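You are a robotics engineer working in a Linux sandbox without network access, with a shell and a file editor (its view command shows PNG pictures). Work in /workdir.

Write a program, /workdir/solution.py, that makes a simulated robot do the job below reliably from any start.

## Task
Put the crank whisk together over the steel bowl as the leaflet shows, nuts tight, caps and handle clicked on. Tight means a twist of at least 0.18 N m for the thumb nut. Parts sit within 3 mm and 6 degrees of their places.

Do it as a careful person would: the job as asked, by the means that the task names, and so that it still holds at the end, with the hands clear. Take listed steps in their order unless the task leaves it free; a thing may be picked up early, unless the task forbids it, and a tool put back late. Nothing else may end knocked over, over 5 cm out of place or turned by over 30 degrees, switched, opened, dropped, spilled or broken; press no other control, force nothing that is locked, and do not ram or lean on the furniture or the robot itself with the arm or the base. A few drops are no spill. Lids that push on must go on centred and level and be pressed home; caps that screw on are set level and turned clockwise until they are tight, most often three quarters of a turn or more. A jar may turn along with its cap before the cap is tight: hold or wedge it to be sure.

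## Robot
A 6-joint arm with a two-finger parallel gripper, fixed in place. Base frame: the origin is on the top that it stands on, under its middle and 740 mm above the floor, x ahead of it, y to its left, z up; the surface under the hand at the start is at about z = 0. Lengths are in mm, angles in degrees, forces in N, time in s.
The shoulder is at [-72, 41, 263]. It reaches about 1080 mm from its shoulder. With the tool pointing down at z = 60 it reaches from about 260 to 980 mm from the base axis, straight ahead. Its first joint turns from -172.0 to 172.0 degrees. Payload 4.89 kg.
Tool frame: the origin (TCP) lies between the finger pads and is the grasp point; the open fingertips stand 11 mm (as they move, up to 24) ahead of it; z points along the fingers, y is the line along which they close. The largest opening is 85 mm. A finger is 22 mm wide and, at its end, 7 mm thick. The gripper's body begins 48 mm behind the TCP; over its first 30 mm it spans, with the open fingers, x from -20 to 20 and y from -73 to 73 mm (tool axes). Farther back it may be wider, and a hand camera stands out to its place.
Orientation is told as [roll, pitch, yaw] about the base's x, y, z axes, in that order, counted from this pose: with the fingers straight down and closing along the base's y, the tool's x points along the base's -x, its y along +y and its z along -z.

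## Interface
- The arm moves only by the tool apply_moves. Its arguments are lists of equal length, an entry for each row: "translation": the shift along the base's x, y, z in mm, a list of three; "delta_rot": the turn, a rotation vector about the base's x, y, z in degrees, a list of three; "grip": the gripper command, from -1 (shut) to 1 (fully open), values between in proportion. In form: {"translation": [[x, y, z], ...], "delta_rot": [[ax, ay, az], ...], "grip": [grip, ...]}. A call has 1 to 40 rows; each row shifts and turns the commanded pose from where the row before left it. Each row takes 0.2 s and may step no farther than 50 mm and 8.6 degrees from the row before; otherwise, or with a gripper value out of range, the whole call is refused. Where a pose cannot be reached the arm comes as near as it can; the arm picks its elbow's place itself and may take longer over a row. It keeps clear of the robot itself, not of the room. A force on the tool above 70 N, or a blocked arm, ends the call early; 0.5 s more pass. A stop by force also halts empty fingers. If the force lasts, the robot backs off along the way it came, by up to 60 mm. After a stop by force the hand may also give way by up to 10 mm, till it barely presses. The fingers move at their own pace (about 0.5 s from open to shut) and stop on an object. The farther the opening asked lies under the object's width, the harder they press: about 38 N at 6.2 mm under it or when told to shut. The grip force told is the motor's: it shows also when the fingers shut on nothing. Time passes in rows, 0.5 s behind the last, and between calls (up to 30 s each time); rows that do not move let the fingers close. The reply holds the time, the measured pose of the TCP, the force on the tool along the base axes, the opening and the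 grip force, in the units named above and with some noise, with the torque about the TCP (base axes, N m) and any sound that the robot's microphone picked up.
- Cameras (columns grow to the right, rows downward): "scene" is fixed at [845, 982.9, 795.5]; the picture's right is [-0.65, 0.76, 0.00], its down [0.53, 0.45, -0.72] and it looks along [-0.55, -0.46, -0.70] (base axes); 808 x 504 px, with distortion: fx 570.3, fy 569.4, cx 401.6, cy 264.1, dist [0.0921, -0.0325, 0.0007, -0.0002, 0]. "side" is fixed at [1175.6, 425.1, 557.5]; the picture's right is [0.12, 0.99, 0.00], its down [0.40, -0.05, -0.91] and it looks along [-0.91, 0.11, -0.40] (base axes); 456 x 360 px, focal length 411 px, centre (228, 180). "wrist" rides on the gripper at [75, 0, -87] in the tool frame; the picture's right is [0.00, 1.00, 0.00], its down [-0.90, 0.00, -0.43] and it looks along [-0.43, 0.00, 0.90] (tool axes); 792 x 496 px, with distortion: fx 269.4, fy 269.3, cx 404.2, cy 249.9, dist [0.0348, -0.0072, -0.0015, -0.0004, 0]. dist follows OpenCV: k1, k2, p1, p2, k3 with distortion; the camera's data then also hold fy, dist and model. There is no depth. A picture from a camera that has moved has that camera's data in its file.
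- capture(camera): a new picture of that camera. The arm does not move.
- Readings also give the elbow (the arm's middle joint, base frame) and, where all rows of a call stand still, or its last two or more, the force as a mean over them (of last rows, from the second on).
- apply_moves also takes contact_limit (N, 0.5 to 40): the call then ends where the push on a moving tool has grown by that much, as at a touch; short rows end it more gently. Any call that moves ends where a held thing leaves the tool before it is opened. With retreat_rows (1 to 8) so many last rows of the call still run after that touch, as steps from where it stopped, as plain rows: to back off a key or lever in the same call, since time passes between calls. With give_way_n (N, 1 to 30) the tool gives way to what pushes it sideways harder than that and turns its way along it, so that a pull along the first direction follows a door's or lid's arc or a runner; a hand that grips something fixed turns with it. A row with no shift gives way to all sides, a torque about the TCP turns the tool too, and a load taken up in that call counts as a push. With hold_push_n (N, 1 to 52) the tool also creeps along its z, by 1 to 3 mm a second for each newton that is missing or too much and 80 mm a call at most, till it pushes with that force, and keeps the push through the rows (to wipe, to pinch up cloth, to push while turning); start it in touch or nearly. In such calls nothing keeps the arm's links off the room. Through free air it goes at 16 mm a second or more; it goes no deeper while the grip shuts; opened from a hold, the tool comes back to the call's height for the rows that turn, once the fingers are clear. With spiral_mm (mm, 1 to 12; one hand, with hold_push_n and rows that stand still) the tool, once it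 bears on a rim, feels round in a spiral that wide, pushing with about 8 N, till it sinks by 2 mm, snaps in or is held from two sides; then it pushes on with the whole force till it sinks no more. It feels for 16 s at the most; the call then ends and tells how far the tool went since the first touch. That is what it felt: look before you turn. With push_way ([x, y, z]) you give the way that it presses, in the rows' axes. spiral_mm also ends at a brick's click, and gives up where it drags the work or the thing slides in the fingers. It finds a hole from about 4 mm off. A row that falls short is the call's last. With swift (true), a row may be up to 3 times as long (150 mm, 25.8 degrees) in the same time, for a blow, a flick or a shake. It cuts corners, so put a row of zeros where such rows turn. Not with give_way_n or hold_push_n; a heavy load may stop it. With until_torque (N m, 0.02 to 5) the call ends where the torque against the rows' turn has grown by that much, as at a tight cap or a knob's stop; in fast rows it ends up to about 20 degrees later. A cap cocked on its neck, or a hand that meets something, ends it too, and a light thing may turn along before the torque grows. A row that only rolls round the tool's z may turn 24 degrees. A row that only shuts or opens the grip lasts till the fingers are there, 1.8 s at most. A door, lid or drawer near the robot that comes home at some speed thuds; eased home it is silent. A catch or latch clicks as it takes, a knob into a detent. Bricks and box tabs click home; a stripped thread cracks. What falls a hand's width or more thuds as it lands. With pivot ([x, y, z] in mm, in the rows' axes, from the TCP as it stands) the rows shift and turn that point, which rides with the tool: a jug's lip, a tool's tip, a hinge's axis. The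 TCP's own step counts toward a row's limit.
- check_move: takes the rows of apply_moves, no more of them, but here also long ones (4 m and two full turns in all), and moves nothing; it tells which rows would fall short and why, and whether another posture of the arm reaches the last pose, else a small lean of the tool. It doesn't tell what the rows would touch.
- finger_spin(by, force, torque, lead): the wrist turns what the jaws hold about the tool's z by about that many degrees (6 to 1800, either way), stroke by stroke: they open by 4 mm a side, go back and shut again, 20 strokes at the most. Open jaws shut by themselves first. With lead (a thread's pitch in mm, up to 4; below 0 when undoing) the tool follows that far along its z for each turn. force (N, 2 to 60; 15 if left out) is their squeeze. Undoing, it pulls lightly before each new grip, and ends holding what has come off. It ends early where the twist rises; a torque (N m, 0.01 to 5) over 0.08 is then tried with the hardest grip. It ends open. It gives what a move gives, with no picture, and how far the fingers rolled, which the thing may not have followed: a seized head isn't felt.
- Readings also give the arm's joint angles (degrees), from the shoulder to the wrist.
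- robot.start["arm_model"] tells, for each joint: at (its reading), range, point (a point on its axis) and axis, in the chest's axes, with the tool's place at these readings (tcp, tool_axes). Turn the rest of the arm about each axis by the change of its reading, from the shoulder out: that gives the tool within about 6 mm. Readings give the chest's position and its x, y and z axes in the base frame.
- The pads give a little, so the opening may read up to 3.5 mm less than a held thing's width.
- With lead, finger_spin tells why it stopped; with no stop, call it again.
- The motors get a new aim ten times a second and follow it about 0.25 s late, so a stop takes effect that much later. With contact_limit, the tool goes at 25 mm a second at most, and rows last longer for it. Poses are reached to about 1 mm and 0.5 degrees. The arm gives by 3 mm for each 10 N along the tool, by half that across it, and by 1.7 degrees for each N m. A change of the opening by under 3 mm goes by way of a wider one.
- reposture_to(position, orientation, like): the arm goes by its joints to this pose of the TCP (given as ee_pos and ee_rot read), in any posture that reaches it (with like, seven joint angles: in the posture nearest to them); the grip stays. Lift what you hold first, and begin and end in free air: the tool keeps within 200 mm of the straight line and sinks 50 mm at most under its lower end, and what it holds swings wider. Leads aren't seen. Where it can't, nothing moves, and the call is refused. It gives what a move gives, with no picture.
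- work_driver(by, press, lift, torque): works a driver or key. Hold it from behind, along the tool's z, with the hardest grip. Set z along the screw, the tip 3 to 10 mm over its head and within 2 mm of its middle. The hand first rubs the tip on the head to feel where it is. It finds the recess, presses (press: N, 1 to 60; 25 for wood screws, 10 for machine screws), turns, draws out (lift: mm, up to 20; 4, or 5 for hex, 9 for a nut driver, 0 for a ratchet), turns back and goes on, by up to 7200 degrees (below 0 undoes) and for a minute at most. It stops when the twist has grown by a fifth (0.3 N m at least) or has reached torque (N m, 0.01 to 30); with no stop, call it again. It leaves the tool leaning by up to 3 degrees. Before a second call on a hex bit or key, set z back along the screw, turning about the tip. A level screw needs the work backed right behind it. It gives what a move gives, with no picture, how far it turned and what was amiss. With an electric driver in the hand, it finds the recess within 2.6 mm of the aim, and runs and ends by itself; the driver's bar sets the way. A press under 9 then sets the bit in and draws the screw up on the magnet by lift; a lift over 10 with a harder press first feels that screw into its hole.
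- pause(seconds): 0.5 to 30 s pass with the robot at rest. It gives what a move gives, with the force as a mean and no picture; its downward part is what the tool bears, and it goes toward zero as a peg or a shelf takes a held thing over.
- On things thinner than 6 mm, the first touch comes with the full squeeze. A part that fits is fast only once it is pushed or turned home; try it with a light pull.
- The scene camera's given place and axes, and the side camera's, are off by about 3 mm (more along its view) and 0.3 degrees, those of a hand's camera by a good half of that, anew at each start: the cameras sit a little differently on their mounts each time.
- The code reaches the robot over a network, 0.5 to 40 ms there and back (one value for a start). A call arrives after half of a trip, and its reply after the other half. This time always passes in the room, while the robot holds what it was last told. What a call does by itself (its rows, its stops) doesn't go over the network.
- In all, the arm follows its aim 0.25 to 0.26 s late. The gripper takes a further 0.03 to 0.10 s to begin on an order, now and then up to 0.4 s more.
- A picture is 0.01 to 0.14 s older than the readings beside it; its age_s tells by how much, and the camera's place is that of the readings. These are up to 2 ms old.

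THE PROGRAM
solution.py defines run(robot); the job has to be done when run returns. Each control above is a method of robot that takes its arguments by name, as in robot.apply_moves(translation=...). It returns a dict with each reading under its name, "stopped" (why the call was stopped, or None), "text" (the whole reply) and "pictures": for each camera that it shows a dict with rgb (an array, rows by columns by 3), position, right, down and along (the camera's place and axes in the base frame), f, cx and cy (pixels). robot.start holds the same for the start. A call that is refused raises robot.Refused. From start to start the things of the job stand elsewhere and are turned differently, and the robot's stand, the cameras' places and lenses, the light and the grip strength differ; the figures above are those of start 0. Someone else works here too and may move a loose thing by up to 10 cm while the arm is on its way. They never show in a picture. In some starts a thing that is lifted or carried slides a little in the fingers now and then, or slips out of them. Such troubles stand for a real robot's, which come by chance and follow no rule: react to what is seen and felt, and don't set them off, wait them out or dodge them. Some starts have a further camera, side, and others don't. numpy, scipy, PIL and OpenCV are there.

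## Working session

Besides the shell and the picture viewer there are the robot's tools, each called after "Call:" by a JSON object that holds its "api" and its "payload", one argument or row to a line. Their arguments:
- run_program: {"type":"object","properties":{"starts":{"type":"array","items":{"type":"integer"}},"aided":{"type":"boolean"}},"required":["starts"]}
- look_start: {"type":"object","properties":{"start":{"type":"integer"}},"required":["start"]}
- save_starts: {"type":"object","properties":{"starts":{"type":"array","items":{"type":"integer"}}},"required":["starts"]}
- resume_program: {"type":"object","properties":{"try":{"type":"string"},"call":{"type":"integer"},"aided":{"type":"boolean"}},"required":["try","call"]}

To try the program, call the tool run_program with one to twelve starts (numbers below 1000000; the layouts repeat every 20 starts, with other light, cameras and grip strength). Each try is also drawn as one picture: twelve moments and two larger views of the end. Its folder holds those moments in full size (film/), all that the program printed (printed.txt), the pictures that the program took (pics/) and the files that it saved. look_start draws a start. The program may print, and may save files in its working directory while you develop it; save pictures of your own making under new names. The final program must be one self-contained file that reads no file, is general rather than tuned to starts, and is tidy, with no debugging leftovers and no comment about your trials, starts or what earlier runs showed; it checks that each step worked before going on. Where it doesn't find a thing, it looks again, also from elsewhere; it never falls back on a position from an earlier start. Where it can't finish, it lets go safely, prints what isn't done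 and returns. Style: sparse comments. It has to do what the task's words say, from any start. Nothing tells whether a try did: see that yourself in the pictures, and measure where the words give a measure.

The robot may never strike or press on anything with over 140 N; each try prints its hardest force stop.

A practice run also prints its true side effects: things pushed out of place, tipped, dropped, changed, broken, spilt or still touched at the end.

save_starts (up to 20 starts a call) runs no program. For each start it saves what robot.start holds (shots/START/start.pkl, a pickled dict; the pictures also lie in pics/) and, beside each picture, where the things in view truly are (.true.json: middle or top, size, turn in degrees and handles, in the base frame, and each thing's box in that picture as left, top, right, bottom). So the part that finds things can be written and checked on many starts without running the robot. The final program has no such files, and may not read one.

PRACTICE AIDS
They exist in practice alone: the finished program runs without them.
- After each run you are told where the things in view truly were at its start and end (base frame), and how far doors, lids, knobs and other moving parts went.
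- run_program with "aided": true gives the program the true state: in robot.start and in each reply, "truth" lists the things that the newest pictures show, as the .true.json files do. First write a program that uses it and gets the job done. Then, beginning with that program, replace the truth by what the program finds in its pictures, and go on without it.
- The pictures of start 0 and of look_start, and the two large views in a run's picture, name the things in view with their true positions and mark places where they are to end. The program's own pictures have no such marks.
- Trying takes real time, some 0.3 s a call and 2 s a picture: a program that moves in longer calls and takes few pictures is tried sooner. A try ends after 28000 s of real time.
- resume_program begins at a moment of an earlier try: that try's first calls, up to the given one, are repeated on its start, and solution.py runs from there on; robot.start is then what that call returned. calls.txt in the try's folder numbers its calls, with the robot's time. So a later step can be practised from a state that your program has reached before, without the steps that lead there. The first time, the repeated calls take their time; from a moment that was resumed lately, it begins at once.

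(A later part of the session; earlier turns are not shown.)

View /workdir/v/a.png

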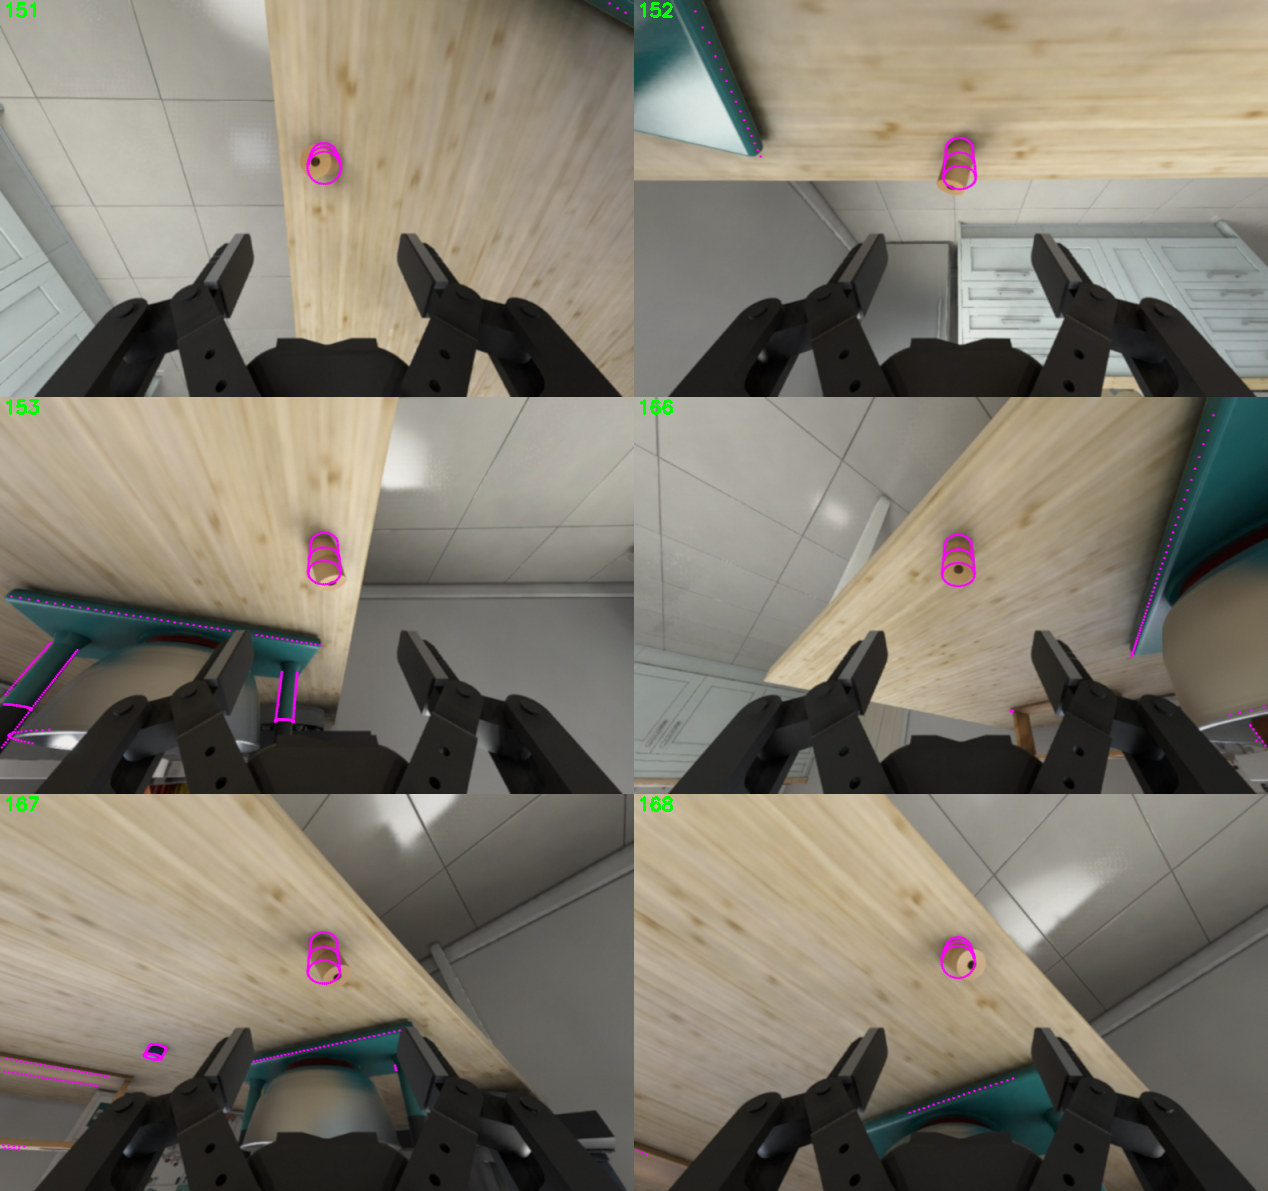

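```bash
cd /workdir; cat src/d_finding.py
```

```text
# ---------------------------------------------------------------- finding things by their colours

UNSEEN, WOOD, BEECH, TEAL, BLUE, RED, ORANGE, YELLOW, PALE, DARK, OTHER = range(11)


def tints(rgb):
    r, g, b = np.log(cv2.GaussianBlur(rgb.astype(np.float32), (0, 0), 0.6) + 6).transpose(2, 0, 1)
    return np.dstack([r - g, b - g, g])


def table_tint(views, middle):
    """The table's colour as this camera renders it."""
    points = middle + sheet_of((-300, 300), (-300, 300), 0, 13)
    seen = np.vstack([sample(tints(view.rgb), view.project(points[view.shows(points)])) for view in views])
    warmth = seen[:, 0] - seen[:, 1]
    return np.median(seen[warmth >= np.percentile(warmth, 45)], axis=0) * np.float32([1, 1, 0])


def label_colours(view, tint):
    """Gives each pixel of the view a colour name, judged against the table's colour and brightness."""
    a, b, light = (tints(view.rgb) - tint).transpose(2, 0, 1)
    wood = (np.abs(a) < 0.055) & (np.abs(b + 0.01) < 0.09)

    def spread(image):
        small = cv2.resize(image.astype(np.float32), None, fx=0.125, fy=0.125, interpolation=cv2.INTER_AREA)
        return cv2.GaussianBlur(small, (0, 0), 4) + 0.02 * cv2.GaussianBlur(small, (0, 0), 25)

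    shade = light - cv2.resize((spread(light * wood) + 1e-5 * np.median(light)) / (spread(wood) + 1e-5), light.shape[::-1])
    tests = {BLUE: (b > 0.48) & (a < -0.25), TEAL: a < -0.45, RED: (a > 0.6) & (b > -0.12), ORANGE: a > 0.32, YELLOW: b < -0.42,
             DARK: (shade < -0.5) & (b > 0.06), PALE: (b > 0.09) & (a < -0.04), BEECH: (a > 0.065) & (b < -0.06), WOOD: wood}
    view.labels = np.select(list(tests.values()), list(tests), OTHER).astype(np.uint8)
    height, width = light.shape
    pixels = np.dstack(np.meshgrid(np.arange(1.5, width, 4), np.arange(1.5, height, 4)))
    hand = hidden_by(view.hand, view.camera.p + 400 * view.rays(pixels), view.camera.p).astype(np.uint8)
    view.labels[cv2.resize(cv2.dilate(hand, np.ones((3, 3))), (width, height)) > 0] = UNSEEN
    return view


def sheet_of(x, y, z, gap):
    return np.array([[u, v, z] for u in np.linspace(*x, int(np.ptp(x) / gap) + 2) for v in np.linspace(*y, int(np.ptp(y) / gap) + 2)])


def frame_of(x, y, z):
    points = sheet_of((-x, x), (-y, y), z, 30)
    return points[(np.abs(points[:, :2]) > [x - 1, y - 1]).any(1)]


def hoops(*sizes):
    return np.vstack([radius * circle(int(np.clip(radius, 3, 16))) + z * Z for radius, z in sizes])


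def spins(step, period=360):
    return [upright(ZERO, yaw) for yaw in np.arange(0, period, step)]


LYING, NOSED = 85, 129
TILTS = {"spacer": (0, 90), "nut": (0, 90, 180), "gear": (0, 90, 127, 180), "cap": (0, 90, 180), "handle": (0, 85, 180),
         "blue cap": (0, 90, 180), "funnel": (0, 69, 180), "crank": (0, 117)}
HOLLOW, BORED = ("ring", "bowl", "bridge"), ("cap", "handle", "blue cap")


def whisk_height(tilt):
    """How high the flange of a whisk is whose wires, or else whose spindle, rest on the table."""
    return 22.0 if tilt > 105 else 81.5 * np.cos(np.radians(tilt)) + 17.5


def whisk_rests(*tilts):
    return [along(whisk_height(tilt) * Z, turn(tilt * heading(yaw)) @ Z) for tilt, step in tilts for yaw in range(0, 360, step)]


def resting(kind, tilt, yaw, roll=0.0):
    """A part on the level with its middle over the origin, rolled round its own axis and tilted toward yaw."""
    pose = Pose(ZERO, turn(yaw * Z) @ turn(tilt * Y) @ turn(roll * Z))
    points = pose.out(skin_of(kind))
    return pose.shifted((whisk_height(tilt) if kind == "whisk" else -points[:, 2].min()) * Z - flat(points.mean(0)))


@functools.lru_cache(maxsize=None)
def tumbles(kind):
    """The ways in which a part may come to rest after a fall."""
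    if kind not in TILTS:
        return [*LOOKS[kind].rests, *(whisk_rests((NOSED, 12)) if kind == "whisk" else [])]
    if kind == "crank":
        return [resting(kind, tilt, yaw, roll) for tilt, roll in ((0, 0), (117, 90), (117, -90)) for yaw in range(0, 360, 15)]
    return [resting(kind, tilt, yaw) for tilt in TILTS[kind] for yaw in (range(0, 360, 24) if tilt % 180 else [0])]


def leanings(thing):
    """The ways in which a broad part may rest with one side propped up."""
    tilts = [(0, 0), *itertools.product((4, 8, 13, 19, 26), range(0, 360, 30))]
    return [resting(thing.kind, tilt, yaw, thing.pose.yaw - yaw) for tilt, yaw in tilts]


class Looks:
    """A thing's colours, points in it that show them, points round it that do not, and the ways it may rest."""

    def __init__(self, colours, inner, outer, rests=(Pose(),), stride=1):
        self.colours = tuple(float(colours.get(label, 0)) for label in range(OTHER + 1))
        self.inner, self.outer, self.rests, self.stride = np.vstack(inner), np.vstack(outer), rests, stride


GREY, BLACK, PRINT = {PALE: 1, DARK: 1}, {DARK: 1, PALE: 0.3}, {label: 1 for label in range(TEAL, OTHER + 1)}
LOOKS = {
    "stand": Looks({TEAL: 1}, [frame_of(147, 62, 18)], [frame_of(166, 81, 18)], spins(3, 180), 2),
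    "rack": Looks({BEECH: 1}, [frame_of(117, 27, 108), frame_of(117, 33, 6)], [frame_of(135, 44, 108), frame_of(135, 51, 6)],
                  spins(4, 180), 2),
    "bowl": Looks(GREY, [hoops((92, 102), (50, 102), (60, 30))], [hoops((108, 102), (115, 102), (95, 0))], stride=2),
    "bridge": Looks({PALE: 1}, [frame_of(140, 24, 12), sheet_of((-15, 15), (38, 78), 12, 18)],
                    [frame_of(157, 39, 12), sheet_of((-42, 42), (-8, 8), 6, 90), sheet_of((-30, 30), (55, 75), 12, 70)],
                    spins(4), 2),
    "leaflet": Looks(PRINT, [SHEET.out(frame_of(204, 70, 0) + 76 * Y)], [SHEET.out(frame_of(222, 70, 0) + 76 * Y)[[*range(6), *range(-6, 0)]],
                                                                         np.outer(np.linspace(-200, 200, 15), X) - 10 * Y],
                     [upright(ZERO, side + yaw) for side in range(0, 360, 90) for yaw in (-4, -2, 0, 2, 4)], 2),
    "funnel": Looks({ORANGE: 1, RED: 0.7}, [hoops((23, 60), (22, 54), (12, 42))], [hoops((36, 60), (36, 54))], [Pose(84 * Z)]),
    "ring": Looks({RED: 1}, [hoops((50, 6))], [hoops((34, 6), (66, 6))]),
    "crank": Looks({RED: 1}, [hoops((22, 6)), [[0, 0, 24]], sheet_of((16, 52), (-3, 3), 42, 8)],
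                   [hoops((37, 6)), sheet_of((36, 56), (-14, 14), 42, 30)], spins(10)),
    "whisk": Looks({PALE: 1, DARK: 0.8}, [hoops((21, 2), (10, -8), (3, -60), (6, -78)), np.outer([*range(8, 30, 5), *range(-50, -15, 3)], Z)],
                   [radius * circle(8) + z * Z for radius, z in ((26, 32), (38, 0), (26, -36), (30, -76))],
                   [upright(112 * Z), *whisk_rests((LYING, 9), (80, 12), (55, 24), (18, 45))]),
    "spacer": Looks(BLACK, [hoops((7, 6), (7, 18), (7, 36))], [hoops((18, 18), (18, 36))]),
    "nut": Looks({PALE: 1, DARK: 0.5}, [hoops((11, 12), (10, 6))], [hoops((21, 12))]),
    "gear": Looks({YELLOW: 1}, [hoops((10, 6), (7, 12))], [hoops((21, 6))]),
    "cap": Looks(BLACK, [hoops((4.5, 6), (4.5, 12))], [hoops((14, 12))]),
    "handle": Looks({BEECH: 1}, [hoops((7, 6), (7, 18), (7, 30))], [hoops((18, 18), (18, 30))]),
    "blue cap": Looks({BLUE: 1}, [hoops((6, 6), (6, 12))], [hoops((17, 12))]),
}


def likeness(thing, views, solids):
    """The share of a thing's inner points that show its colours, or None if it is out of sight."""
    looks = LOOKS[thing.kind]
    points = thing.pose.out(looks.inner)
    pixels = [view.project(points[view.shows(points, solids)]).round().astype(int) for view in views]
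    shown = np.concatenate([view.labels[uv[:, 1], uv[:, 0]] for view, uv in zip(views, pixels)])
    shown = shown[shown != UNSEEN]
    return np.mean(np.array(looks.colours)[shown] > 0) if len(shown) >= 0.4 * len(points) else None


def bore_shown(kind, pose, views, solids):
    """For a part with a blind bore: how plainly the views show a dark spot on its bottom and none on its top, from -1 to 1."""
    votes = []
    for view, (z, face) in itertools.product(views, ((0, -1), (skin_of(kind)[:, 2].max() - 1, 1))):
        end = pose.out(z * Z)
        if face * unit(view.camera.p - end) @ pose.axis > 0.3 and view.shows(end + face * pose.axis, solids):
            centres = z * Z + np.vstack([ZERO, 1.3 * circle(6)])[:, None]
            inner, outer = (np.log(sample(view.rgb, view.project(pose.out(centres + r * circle(10)))).mean(-1) + 6) for r in (1, 5.2))
            depth = (np.percentile(outer, 15, axis=1) - inner.mean(1)).max()
            votes.append(-face * np.clip(depth / 0.1 - 1, -1, 1))
    return np.mean(votes) if votes else 0.0


def apart(thing, obstacles):
    """Whether a thing can be where it seems to be, with these obstacles round it."""
    points = thing.pose.out(LOOKS[thing.kind].inner)
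    if thing.kind == "whisk" and thing.pose.tilt > 8 and (obstacles.gap(points) < -4 or points[:, 2].min() < 1):
        return False
    return obstacles.gap(points.mean(0)[None]) > 0.5


def silhouette(view, solids):
    mask = np.zeros(view.labels.shape, np.uint8)
    for solid in solids:
        points = solid.skin(max(solid.half[:2].max() / 2, 5))
        points = points[view.camera.into(points)[:, 2] > 20]
        if len(points) > 2:
            cv2.fillConvexPoly(mask, cv2.convexHull(view.project(points).round().astype(np.int32)), 1)
    return cv2.dilate(mask, np.ones((5, 5))) > 0


class Search:
    """Gathers the colours of several views on level slices of the space over a rectangle of the table."""
    PITCH, LAYER, MARGIN = 3.0, 6, 96

    def __init__(self, views, frame, half, known=()):
        self.views, self.labels = views, [view.labels.copy() for view in views]
        self.size = 8 * np.ceil(np.array(half) / self.PITCH / 4).astype(int)
        self.frame = frame @ Pose(np.r_[-(self.size - 1) / 2 * self.PITCH, 0])
        self.known, self.slices, self.sums = [], {}, {}
        for view, labels in zip(views, self.labels):
            labels[silhouette(view, [MOUNT_PLATE, BASE_COLUMN]) & (labels != WOOD) & (labels != RED)] = UNSEEN
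        for thing in known:
            self.explain(thing)

    def explain(self, thing):
        """Takes the pixels that a known thing accounts for out of the evidence."""
        own = (np.array(LOOKS[thing.kind].colours) > 0) | (np.arange(OTHER + 1) == OTHER)
        for view, labels in zip(self.views, self.labels):
            mask = silhouette(view, thing.solids)
            labels[mask] *= ~own[labels[mask]]
        self.known.append(thing)
        self.sums = {}

    def evidence(self, colours, layer):
        """For each cell of a slice: the least and the most that the views leave for the share of these colours."""
        if layer not in self.slices:
            x, y = np.meshgrid(*[np.arange(1.5, count, 4) * self.PITCH for count in self.size])
            points = self.frame.out(np.dstack([x, y, np.full(x.shape, layer * self.LAYER)]))
            self.slices[layer] = [np.float32([*view.project(points).transpose(2, 0, 1), view.focal[0] / norm(points - view.camera.p)])
                                  for view in self.views]
        if (colours, layer) not in self.sums:
            tables = np.pad(np.float32([colours, np.arange(OTHER + 1) > 0]), ((0, 0), (0, 255 - OTHER)))
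            total = np.zeros((2, *self.size[::-1]), np.float32)
            for coarse, labels in zip(self.slices[layer], self.labels):
                u, v, weight = (cv2.resize(layer_map, tuple(self.size)) for layer_map in coarse)
                shown = cv2.remap(labels, u, v, cv2.INTER_NEAREST)
                total += [weight * cv2.LUT(shown, table) for table in tables]
            self.sums[colours, layer] = [np.pad((total[0] + 0.08 * doubt) / (total[1] + 0.08), self.MARGIN, constant_values=doubt)
                                         for doubt in (0.0, 0.5)]
        return self.sums[colours, layer]

    def mean(self, looks, points, which):
        cells = np.rint(points[points[:, 2] > -3] / [self.PITCH, self.PITCH, self.LAYER]).astype(int) + [self.MARGIN, self.MARGIN, 0]
        return sum(self.evidence(looks.colours, k)[which][j:j + self.size[1]:looks.stride, i:i + self.size[0]:looks.stride]
                   for i, j, k in cells) / len(cells)

    def candidates(self, kind, rests, most, least=0.13):
        """The places that look most like this kind of thing, best first."""
        looks, self.sums = LOOKS[kind], {}
        scores = np.array([np.int16(1000 * (self.mean(looks, rest.out(looks.inner), 0) - self.mean(looks, rest.out(looks.outer), 1)))
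                           for rest in rests])
        taken, found = Obstacles([solid for thing in self.known for solid in thing.cover]), []
        reach = int(max(norm(looks.inner[:, :2]).max(), 15) / self.PITCH / looks.stride) + 1
        for _ in range(8 * most):
            k, j, i = np.unravel_index(scores.argmax(), scores.shape)
            if scores[k, j, i] < 1000 * least or len(found) == most:
                break
            thing = Thing(kind, self.frame @ rests[k].shifted(self.PITCH * looks.stride * np.array([i, j, 0])), scores[k, j, i] / 1000)
            if apart(thing, taken):
                found.append(thing)
            similar = [kind in TILTS or rest.axis @ rests[k].axis > 0.85 for rest in rests]
            scores[similar, max(j - reach, 0):j + reach + 1, max(i - reach, 0):i + reach + 1] = 0
        return found

    def wood(self, layer):
        share = self.evidence(tuple(float(label == WOOD) for label in range(OTHER + 1)), layer)[0]
        return share[self.MARGIN:-self.MARGIN, self.MARGIN:-self.MARGIN]

    def doubtful(self):
        """Places that are not seen to be bare table."""
        cells = np.argwhere(cv2.blur(self.wood(1), (3, 3))[12:-12, 12:-12] < 0.5)[:, ::-1] + 12
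        cells = np.unique(cells // 8, axis=0) * 8 + 3.5
        return self.frame.out(np.c_[cells * self.PITCH, np.full(len(cells), 10)])

    def table(self):
        """The middle and the half sizes of the table top; narrow patches of its colour beyond its edges do not count."""
        wood = self.wood(0)
        mask = cv2.morphologyEx((wood > 0.55).astype(np.uint8), cv2.MORPH_OPEN, np.ones((9, 9)))
        _, patches, stats, _ = cv2.connectedComponentsWithStats(cv2.dilate(mask, np.ones((51, 51))))
        cells = np.argwhere(mask & (patches == 1 + stats[1:, cv2.CC_STAT_AREA].argmax()))[:, ::-1]
        for way in turn(cv2.minAreaRect(np.float32(cells))[2] * Z).T[:2, :2]:
            counts, edges = np.histogram(np.argwhere(wood > 0.35)[:, ::-1] @ way, np.arange(-927, 928, 9))
            broad = edges[:-1][counts > 0.2 * counts.max()]
            cells = cells[(cells @ way > broad[0] - 9) & (cells @ way < broad[-1] + 18)]
        middle, size, angle = cv2.minAreaRect(np.float32(cells * self.PITCH))
        return self.frame @ upright([*middle, 0], angle), np.array(size) / 2
```

```bash
cd /workdir; sed -n 1,100p src/b_parts.py; cat src/h_plans.py
```

```text
# ---------------------------------------------------------------- the parts and the hand

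POST, SPINDLE, TAB, CRANK_ARM = 128.0, 42.0, 64.0, 50.0


def turned(*sections, hole=0.0, dome=0.0):
    """A round part from its sections (radius, bottom, top), with a hole in its top or a dome on it."""
    rods, top = [rod(*section) for section in sections], sections[-1][2]
    edges = [rim(r, z, face) for r, low, high in sections for z, face in ((low, -1), (high, 1))]
    if dome:
        return Shape([*rods, rod(3, top, top + dome)], edges, rods, rods)
    return Shape(rods, [*edges, rim(hole, top, hole=True)], rods)


def both(make):
    return [item for side in (-1, 1) for item in make(side)]


STAND_RODS = both(lambda s: [rod(11, 30, 93, s * POST), rod(4, 93, 158, s * POST)])
CRANK_SOLIDS = [rod(29, 0, 10), box((0, 56.5), (-7, 7), (37, 45)), rod(10.6, 10, 45), rod(3, 45, 63, CRANK_ARM)]
LEVER = Shape(CRANK_SOLIDS, [rim(2.8, 62.5, x=CRANK_ARM), *[
    edge for z, face in ((45, 1), (37, -1)) for edge in (
        np.roll(rim(6.8, z, face, CRANK_ARM), 7, 0)[:14],
        *both(lambda s: [ridge([10, 7 * s, z], [50, 7 * s, z], face * Z, s * Y, 1.5)]))]], CRANK_SOLIDS[3:])
RACK_ENDS = both(lambda s: [box((s * 119 - 5, s * 119 + 5), (-33, 33), (8, 104))])
SHEET = Pose(ZERO, turn(59.5 * X))
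SHAPES = {
    "stand": Shape(
        [box((-155, 155), (-70, 70), (0, 18)), rod(63, 18, 23), *both(lambda s: [rod(15, 18, 30, s * POST)]), *STAND_RODS],
        [top_ridges((-154.5, 154.5), (-69.5, 69.5), 16.5), *both(lambda s: [rim(11, 93, x=s * POST)])], STAND_RODS),
    "ring": Shape([rod(56, 0, 11)], [rim(56, 11), rim(56, 0, -1), rim(44, 11, hole=True)], [rod(56, 0, 11)]),
    "bowl": Shape([rod(44, 0, 12), rod(75, 12, 30), rod(88, 30, 55), rod(100, 55, 103)], [rim(101, 102)],
                  cover=[rod(62, 12, 30), rod(80, 30, 55), rod(88, 55, 80), rod(94, 80, 102)]),
    "spacer": turned((11, 0, 40), hole=4.5),
    "bridge": Shape(
        [box((-147, 147), (-29, 29), (0, 12)), box((-20, 20), (29, 84), (0, 12)), rod(9, 12, 16), rod(4, 16, 73)],
        [top_ridges((-147, 147), (-29, 29), 12), top_ridges((-20, 20), (28, 84), 12), rim(11.5, 12, y=TAB, hole=True),
         *both(lambda s: [rim(5, 12, x=s * POST, hole=True), rim(21.25, 12, x=s * SPINDLE, hole=True)])]),
    "nut": turned((9, 0, 4), (14.7, 4, 16), hole=4.4),
    "whisk": Shape([rod(17.5, -99, -72), rod(11, -72, -55), rod(4.5, -55, -12), rod(20.5, -12, 0), rod(25, 0, 4), rod(4, 4, 32)],
                   [rim(25, 0, -1), rim(25, 4), rim(20.5, -8, -1), rim(16.5, -12, -1)],
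                   [rod(25, 0, 4), rod(20.5, -8, 0), rod(2.6, -28, -12), rod(3.6, -39, -28), rod(3.7, 4, 22), rod(3, 22, 32)],
                   [rod(2.6, -39, -12), rod(16.5, -12, -8), rod(20.5, -8, 0), rod(25, 0, 4), rod(3, 4, 32)]),
    "gear": turned((14.3, 0, 10), (9, 10, 18), hole=4.1),
    "cap": turned((8, 0, 12.2), dome=2.2),
    "funnel": Shape([rod(11, 0, 28), rod(19, 28, 38), rod(25, 38, 46), rod(29, 46, 63)], [rim(29, 63), rim(10.5, 0, -1)],
                    [rod(29, 52, 63), rod(10.8, 2, 22)], [rod(10.5, 0, 28), rod(14, 28, 38), rod(20, 38, 51), rod(29, 51, 63)]),
    "crank": Shape(CRANK_SOLIDS, [rim(29, 10), rim(29, 0, -1), rim(10.6, 45), rim(4.5, 45, hole=True), LEVER.edges], CRANK_SOLIDS[2:]),
    "handle": turned((11, 0, 19), (11.7, 19, 33.5), dome=4.5),
    "blue cap": turned((10.5, 0, 14.2), dome=2.8),
    "rack": Shape([box((-124, 124), (-33, 33), (104, 112)), box((-124, 124), (-40, 40), (0, 8)), *RACK_ENDS],
                  [top_ridges((-124, 124), (-33, 33), 112), top_ridges((-124, 124), (-40, 40), 8)]),
    "leaflet": Shape([box((-218, 218), (0, 308), (-10, 8)).moved(SHEET), box((-218, 218), (0, 195), (0, 3))]),
}


class Thing:
    """A thing on the table, or on its host once it is built in."""

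    def __init__(self, kind, pose, score=1.0):
        self.kind, self.shape, self.score = kind, SHAPES[kind], score
        self.host, self.seat, self.fell = None, pose, False

    @property
    def pose(self):
        return self.seat if self.host is None else self.host.pose @ self.seat

    @pose.setter
    def pose(self, pose):
        self.seat = pose if self.host is None else self.host.pose.inverse() @ pose

    def hand_over(self, host):
        pose, self.host = self.pose, host
        self.pose = pose

    @property
    def skin(self):
        return self.pose.out(skin_of(self.kind))

    @property
    def solids(self):
        return [solid.moved(self.pose) for solid in self.shape.solids]

    @property
    def cover(self):
        return [solid.moved(self.pose) for solid in self.shape.cover]


@functools.lru_cache(maxsize=None)
def skin_of(kind):
    return np.vstack([solid.skin(5 if solid.half.max() < 35 else 14) for solid in SHAPES[kind].solids])


def tip_ahead(width):
    return np.sqrt(57.15 ** 2 - (width / 2 - 6) ** 2) - 32.85


def finger_solids(width):


# ---------------------------------------------------------------- choosing grasps

HOVER, POISE, MAKESHIFT = 65.0, 24.0, 12.0
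# A grip gives the tool in the part's axes; one that costs MAKESHIFT or more is only good for moving the part aside.
Grip = collections.namedtuple("Grip", "tool width opening cost")
Plan = collections.namedtuple("Plan", "thing grip spin back lift cost")
LEANS = (0, 8, -8, 15, -15, 22, -22, 30, -30, 45, -45)


def grips_at(tool, width, cost):
    """A wide grip, and one for tight places."""
    return [Grip(tool, width, width + 18, cost), Grip(tool, width, width + 10, cost + 2)]


def pinch(width, floor, lean, yaw=0.0, centre=ZERO, cost=0.0):
    """Grips with the pads' lowest corner at the height floor of the part."""
    tool, sine = tool_pose(ZERO, yaw, lean), np.sin(np.radians(lean))
    tips = centre + (floor + 11 * abs(sine)) * Z + 12 * sine * heading(yaw)
    return grips_at(tool.shifted(tips - tip_ahead(width) * tool.axis), width, cost + abs(lean) / 12 + (lean > 0) * lean / 60)


def rolled(grip, roll):
    """The same grip from a hand that leans sideways."""
    tips = Pose(grip.tool.out(tip_ahead(grip.width) * Z))
    tool = tips @ Pose(ZERO, turn(roll * heading(bearing(grip.tool.R[:, 1]) + 90))) @ tips.inverse() @ grip.tool
    lowest = tool.out(hand_skin(round(grip.opening))[0])[:, 2].min()
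    return grip._replace(tool=tool.shifted(max(1.5 - lowest, 0) * Z), cost=grip.cost + MAKESHIFT + abs(roll) / 4)


def small_grips(width, floor, top_width, top_floor):
    plain = [grip for lean in LEANS for grip in pinch(width, floor, lean)]
    high = [grip for lean in LEANS for grip in pinch(top_width, top_floor, lean, cost=MAKESHIFT)]
    return plain + high + [rolled(grip, roll) for grip in plain + high if grip.opening < grip.width + 11 for roll in (-20, -10, 10, 20)]


def whisk_grips():
    def across(z, lean, width, beyond, cost):
        tool = tool_pose(z * Z, 0, lean)
        return grips_at(tool.shifted((beyond - tip_ahead(width)) * tool.axis), width, MAKESHIFT + cost + abs(abs(lean) - 90) / 20)

    def edgewise(side):
        tool = Pose(-4 * Z, turn(90 * side * X) @ DOWN)
        return grips_at(tool.shifted(-(7 + tip_ahead(16)) * tool.axis), 16, MAKESHIFT + 11)

    slants = (0, 15, -15, 30, -30, 45, -45, 60, -60, 75, -75, 90, 110, 130)
    return ([grip for lean in slants for grip in pinch(9, 5.5 + max(lean - 90, 0) * 0.45, lean, cost=-abs(lean) / 20)]
            + [grip for lean in slants[:9] for grip in pinch(7, 17, lean, cost=6)]
            + [grip for lean in (45, 60, 75, 90, 105, 120, 135) for side in (-1, 1) for grip in across(-31, side * lean, 7, 9, 0)]
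            + [grip for lean in range(-120, 121, 15) for grip in across(1, lean, 50, 8, 3)]
            + [grip for lean in (45, 60, 75, 90, 105, 120, 135) for side in (-1, 1) for grip in across(-79, side * lean, 33, 8, 8)]
            + both(edgewise))


def rim_grip(lean, side):
    tool = Pose([98.5, 0, 103], turn(12 * Y) @ tool_pose(ZERO, 90 * side, lean).R)
    return Grip(tool, 2, 38, abs(lean) / 8)


def all_grips(kind):
    if kind == "ring":
        return [grip for lean in LEANS for yaw in (90, -90) for grip in pinch(12, 6, lean, yaw, 50 * X)]
    if kind == "bowl":
        return [rim_grip(lean, side) for lean in LEANS[:9] for side in (-1, 1)]
    if kind == "bridge":
        holes = [tool_pose(27 * Z, yaw) for yaw in (90, -90)]
        return ([Grip(tool, 41.5, 62, 0) for tool in holes]
                + [grip for lean in LEANS[:9] for yaw in range(0, 360, 45)
                   for grip in pinch(8, 30, lean, yaw, cost=5 if yaw % 180 == 90 else MAKESHIFT)])
    if kind == "crank":
        return ([grip for lean in LEANS for yaw in (0, 180) for grip in pinch(21.5, 16, lean, yaw)]
                + [grip for lean in LEANS for yaw in (45, 135, 225, 315) for grip in pinch(55, 2.5, lean, yaw, cost=MAKESHIFT)]
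                + [grip for lean in LEANS for yaw in range(0, 360, 30) for grip in pinch(6, 48, lean, yaw, CRANK_ARM * X, 2 * MAKESHIFT)])
    if kind == "funnel":
        return [grip for lean in LEANS for grip in pinch(58, 48, lean)]
    if kind == "whisk":
        return whisk_grips()
    return small_grips(*{"spacer": (22, 19, 22, 29), "nut": (28, 4.5, 28, 9), "gear": (27, 2.5, 18, 11), "cap": (16, 2.5, 16, 6),
                         "handle": (22.5, 14, 23, 23), "blue cap": (21, 2.5, 21, 7)}[kind])


GIRTHS = {"spacer": [(22, 24)], "nut": [(28, 14)], "gear": [(27, 5), (18, 14)], "cap": [(16, 11)], "handle": [(23, 22)], "blue cap": [(21, 12)],
          "funnel": [(58, 57), (21, 12)], "crank": [(55, 5), (21.5, 23)]}
LENGTHS = {"spacer": 40, "nut": 16, "gear": 18, "cap": 14, "handle": 38, "blue cap": 17, "funnel": 63, "crank": 48}


def symmetries(kind):
    return [Pose()] if kind in ("bridge", "crank") else spins(10)


def workable(kind, grips):
    """The grips in which the hand keeps off the part itself, the best first."""
    own = Obstacles(SHAPES[kind].solids)

    def clear(grip):
        fingers, hand = (grip.tool.out(points) for points in hand_skin(round(grip.opening)))
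        return kind in HOLLOW or min(own.gap(fingers), own.gap(hand)) > 0.3

    return sorted(filter(clear, grips), key=lambda grip: grip.cost)


@functools.lru_cache(maxsize=None)
def upright_grips(kind):
    return workable(kind, all_grips(kind))


def tipped(thing):
    return thing.kind in TILTS and thing.pose.tilt > 30


def grips_of(thing):
    """A part that has tipped over is taken aslant, so that it can be turned up again."""
    if not tipped(thing):
        return upright_grips(thing.kind)
    level, length, grips = thing.skin[:, 2].min(), LENGTHS[thing.kind], []
    holds = [(width, z, 0, 2 * rank + MAKESHIFT * (thing.kind != "funnel")) for rank, (width, z) in enumerate(GIRTHS[thing.kind])]
    if thing.pose.tilt < 140:
        holds.append((length, length / 2, 90, 1.5 * MAKESHIFT))
    for width, z, across, cost in holds:
        centre = thing.pose.out(z * Z)
        for yaw, lean in itertools.product((across, across + 180), (0, 15, -15, 30, -30, 38, -38, 45, -45, 55, -55, -70)):
            grips += pinch(width, max(level + 1.5, centre[2] - 9), lean, bearing(thing.pose.axis) + yaw, flat(centre), cost)
    return workable(thing.kind, [grip._replace(tool=thing.pose.inverse() @ grip.tool) for grip in grips])


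def easiest_way_in(clearance, tool, thing=None, possible=lambda way: True):
    """The strain of the best straight way for the open hand to a pose at a thing, and where that way begins."""
    if clearance.strain([tool]) == np.inf:
        return np.inf, HOVER * Z
    y = tool.R[:, 1]
    ways = [-tool.axis, unit(Z - y[2] * y)]
    if thing is not None and thing.kind not in HOLLOW:
        own = Obstacles(thing.solids)
        ways += [way for way in (turn(angle * y) @ ways[1] for angle in (25, -25, 50, -50, 75, -75))]
        ways = ways[:1] + [way for way in ways[1:] if all(own.gap(tool.shifted(step * way).out(points)) > 0.3 for step in (6, 15, 30)
                                                          for points in (clearance.fingers, clearance.hand))]
    best = np.inf, HOVER * ways[0]
    for cost, way in [(0.3 * rank, HOVER * way) for rank, way in enumerate(ways)] + [(2, 0.6 * HOVER * ways[0])]:
        if best[0] > cost + 1:
            strain = cost + clearance.strain([tool.shifted(share * way) for share in (1, 0.6, 0.3, 0.1, 0)])
            if strain < best[0] and possible(way):
                best = strain, way
    return best


def hanging(thing):
    return thing.pose.p[2] > 80 and thing.pose.tilt < 9


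class Lifts:
    """Ways to take a thing out from among its neighbours without catching them, each a list of shifts."""
    ASIDE = [[reach * heading(angle) + up * Z, reach * heading(angle) + 70 * Z]
             for reach, up in ((14, 12), (25, 4), (45, 4), (80, 4)) for angle in range(0, 360, 30)]

    def __init__(self, thing, others):
        self.points, hangs = thing.skin, hanging(thing)
        rise = (125 if hangs else 70) if thing.kind == "whisk" else 70 if hangs else 40
        self.ways = [[rise * Z]] + ([] if hangs else self.ASIDE)
        others = [other for other in others if not hangs and not (thing.kind in HOLLOW and other.kind in ("ring", "stand"))]
        self.around = Obstacles([solid for other in others for solid in other.solids if Obstacles([solid]).gap(self.points) > -9])
        self.least, self.verdicts = min(self.around.gap(self.points), 1.5) - 1.2, {}

    def __iter__(self):
        for index, shifts in enumerate(self.ways):
            if index not in self.verdicts:
                steps = np.vstack([np.linspace(a, b, int(norm(b - a) / 4) + 2)[1:] for a, b in zip([ZERO, *shifts], shifts)])
                self.verdicts[index] = all(self.around.gap(self.points + step) > self.least for step in steps)
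            if self.verdicts[index]:
                yield shifts


def passing(tool, shifts):
    return [tool.shifted(a + share * (b - a)) for a, b in zip([ZERO, *shifts], shifts) for share in (0.25, 0.5, 0.75, 1)]


def ranked(clearance, poses, grasp, slant=0.0):
    """The poses of a part at which the hand has room for this grasp, each with its strain, the easiest first."""
    found = []
    for pose in poses:
        tool = pose @ grasp
        strain = clearance.strain([tool]) if tool.axis[2] < -0.05 else np.inf
        if strain < np.inf:
            found.append((strain + abs(posture(tool)[5]) / 300 + slant * abs(tool.R[2, 1]), pose))
    return sorted(found, key=lambda item: item[0])


def placings(scene, thing, grasp, opening, seats, entry, turning, most):
    """The poses of the part at which it can be set down and let go, each with its strain, the easiest first."""
    clearance, found = Clearance(scene.solids(thing), opening), []
    for strain, pose in ranked(clearance, [seat @ spin for seat in seats for spin in symmetries(thing.kind)], grasp, 3):
        tool = pose @ grasp
        strain += clearance.strain([tool.shifted(rise * Z) for rise in (entry + POISE + 5, entry / 2 + 10, 8)])
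        if strain < np.inf and turning:
            strain += clearance.strain([pose @ upright(ZERO, angle) @ grasp for angle in np.linspace(-turning, turning, 7)])
        if strain < np.inf:
            strain += easiest_way_in(clearance, tool)[0]
        if strain < np.inf:
            found.append((strain / 2, pose))
        if len(found) == most:
            break
    return sorted(found, key=lambda item: item[0])


def choose(scene, thing, grips, seats, entry=0.0, turning=0.0, barred=(), without=()):
    """The best way to take a thing with one of the grips so that it can be set on one of the seats, or None."""
    others = [other for other in scene.things if other not in (thing, *without)]
    solids, cover, ways_up, best = scene.solids(thing, *without), scene.cover(thing, *without), Lifts(thing, others), None
    for grip in grips:
        if not any(ways_up) or best and grip.cost + 1.5 >= best.cost:
            break
        opened, shut, takes = Clearance(solids, grip.opening), Clearance(solids, grip.width), []
        for strain, pose in ranked(opened, [thing.pose @ spin for spin in symmetries(thing.kind)], grip.tool, 3 * (thing.kind != "bowl")):
            tool = pose @ grip.tool
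            if any(alike(tool, other) for other in barred):
                continue
            way_in, back = easiest_way_in(opened, tool, thing)
            lift = way_in < np.inf and next((shifts for shifts in ways_up if shut.strain(passing(tool, shifts)) < np.inf), None)
            if lift:
                blind = hidden_by(cover, thing.pose.out(LOOKS[thing.kind].inner), (tool.shifted(back) @ scene.mount).p).mean()
                takes.append((grip.cost + 0.7 * (strain + way_in) + 3 * blind + len(lift) - 1, thing.pose.inverse() @ pose, back, lift))
            if len(takes) == 4:
                break
        if takes:
            cost, spin, back, lift = min(takes, key=lambda take: take[0])
            if not best or cost < best.cost:
                places = placings(scene, thing, grip.tool, grip.width + 10, seats, entry, turning, 2)
                if places:
                    best = cheapest([best, Plan(thing, grip, spin, back, lift, cost + 0.5 * places[0][0])])
    return best


def cheapest(plans):
    return min(filter(None, plans), key=lambda plan: plan.cost, default=None)


def alike(a, b):
    return norm(a.p - b.p) < 25 and norm(turn_vector(a.R @ b.R.T)) < 20


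def righted(kind, tilt):
    """The tilt at which to set a part down: one that has tipped over is turned up by a quarter turn."""
    return LYING if kind == "whisk" else tilt - 90 if tilt > 110 else 0


def free_spots(scene, thing, tilt, roll):
    """Poses on bare table, in easy reach, for setting a part down."""
    solids, lying = scene.solids(thing), 10 < tilt < 170
    taken, clearance = Obstacles([MOUNT_PLATE, *solids, *scene.reserved]), Clearance(solids, 45)
    points = scene.table.out(sheet_of(*[(90 - half, half - 90) for half in scene.half], 15, 35))
    radius, trip = norm(flat(points - SHOULDER)), norm(flat(points - thing.pose.p))
    room = np.minimum(taken.distances(points).min(0), (scene.half - np.abs(scene.table.into(points)[:, :2])).min(1) - 10)
    worth = np.minimum(room, 130) - 0.5 * np.maximum(np.abs(radius - 580) - 130, 0) - 0.03 * trip - 999 * (trip < 50)
    yaws = (90, 150, 30) if lying else range(0, 360, 45) if thing.kind in ("crank", "bridge") else [0]
    spots = []
    for _ in range(8):
        best = flat(points[worth.argmax()])
        worth[norm(flat(points) - best) < 90] = -np.inf
        spots += [resting(thing.kind, tilt, bearing(SHOULDER - best) + yaw, roll).shifted(best + 10 * thing.fell * Z) for yaw in yaws]
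    gaps = {spot: taken.gap(spot.out(skin_of(thing.kind))) for spot in spots}

    def tightness(spot):
        return max(30 - gaps[spot], 0) / 10 + (max(strain_to_right(clearance, spot), 0.8) if lying else 0)

    return sorted((spot for spot in spots if gaps[spot] > 8), key=tightness)[:2 * len(yaws)]


def strain_to_right(clearance, pose):
    """How tight it is for the hand to take a lying part aslant from the side of its top."""
    tools = [tool_pose(flat(pose.p) + 30 * Z, bearing(pose.axis) + yaw, lean) for yaw, lean in ((0, -45), (180, 45))]
    return min(clearance.strain([tool.shifted(-HOVER * tool.axis), tool]) for tool in tools)


def hold_and_back(start, end):
    """The hand's poses as it comes, takes hold, moves a thing a little and leaves."""
    return [start.shifted(-50 * start.axis), start, end, end.shifted(-50 * end.axis)]


def hold_on(scene, thing, last):
    """A grip, in the room's axes, on a part that is built in: the last one if the hand still has room for it."""
    clearance = Clearance(scene.solids(thing), last.opening)

    def strain(grip):
        return clearance.strain([grip.tool.shifted(-50 * grip.tool.axis), grip.tool])

    others = [grip._replace(tool=thing.pose @ spin @ grip.tool) for grip in upright_grips(thing.kind)[:6] for spin in symmetries(thing.kind)]
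    return last if strain(last) < 3 else min(last, *others, key=strain)


def nut_room(scene, stand_pose):
    """How much room the arm has for turning the nuts of a stand at this pose."""
    clearance = Clearance(scene.walls, 42)
    return min(max(min(clearance.gap(tool_pose(stand_pose.out([side * POST, 0, z]), yaw + swing)) for z in (173, 218) for swing in (-90, 0, 90))
                   for yaw in range(0, 360, 45)) for side in (-1, 1))


def way_to_drag(scene, stand):
    """If the stand's nuts cannot be turned: a grip on a stud, a pose to pull it to, and the parts in the way."""
    def merit(pose):
        room = nut_room(scene, pose)
        return min(room, 20) - 25 * (room < 2)

    if nut_room(scene, stand.pose) > 4:
        return None
    least, best = merit(stand.pose), None
    fixed, clearance = Obstacles([MOUNT_PLATE, *scene.walls]), Clearance(scene.solids(stand), 26)
    for side, angle, reach in itertools.product((-1, 1), range(-90, 91, 30), (25, 42, 60, 75, 90, 105)):
        lead, trail = stand.pose.out(side * np.array([POST * X + reach * heading(angle), -POST * X]))
        goal = upright(lead - POST * unit(lead - trail), bearing(side * (lead - trail)))
        swept = np.vstack([pose.out(skin_of("stand")) for pose in line(stand.pose, goal)])
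        if abs(wrap(goal.yaw - stand.pose.yaw)) > 22 or fixed.gap(swept) < 4:
            continue
        met = [thing for thing in scene.things if thing is not stand and Obstacles(thing.solids).gap(swept) < 4]
        gain = merit(goal) - reach / 15 - abs(angle) / 45 - sum(5 if thing.kind in JOINTS else np.inf for thing in met)
        for lean, yaw in itertools.product((0, 15, -15, 30, -30), (90, -90, 70, -70, 110, -110)) if gain > least else ():
            grip = pinch(8, 118, lean, angle + yaw, side * POST * X, abs(abs(yaw) - 90) / 8)[0]
            worth = gain - grip.cost - clearance.strain(hold_and_back(stand.pose @ grip.tool, goal @ grip.tool))
            if worth > least:
                least, best = worth, (grip._replace(tool=stand.pose @ grip.tool), goal, met)
    return best


def way_to_shift(scene, rack, things, cost):
    """A grip on the rack and a pose close to its place, at which one of the things can be taken at less than this cost."""
    home, best = rack.pose, None
    moving = [thing for thing in scene.things if rack in (thing, thing.host)]
    load, solids = home.into(np.vstack([thing.skin for thing in moving])), scene.solids(*moving)
    around, clearance = Obstacles([MOUNT_PLATE, *solids, *scene.reserved]), Clearance(solids, 84)
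    grips = [pinch(66, 101, lean, yaw)[0] for lean in LEANS[:7] for yaw in (0, 180)]
    for angle, yaw in itertools.product(range(0, 360, 45), (-16, 0, 16)):
        rack.pose = goal = upright(home.p + 36 * heading(angle), home.yaw + yaw)
        if around.gap(np.vstack([pose.out(load) for pose in line(home, goal)])) < 4:
            continue
        strains = [grip.cost + clearance.strain(hold_and_back(home @ grip.tool, goal @ grip.tool)) for grip in grips]
        plan = cheapest(choose(scene, thing, [grip for grip in grips_of(thing) if grip.cost < cost], [thing.pose]) for thing in things)
        if plan and plan.cost + min(strains) / 2 < cost:
            grip = grips[np.argmin(strains)]
            cost, best = plan.cost + min(strains) / 2, (grip._replace(tool=home @ grip.tool), goal)
    rack.pose = home
    return best
```

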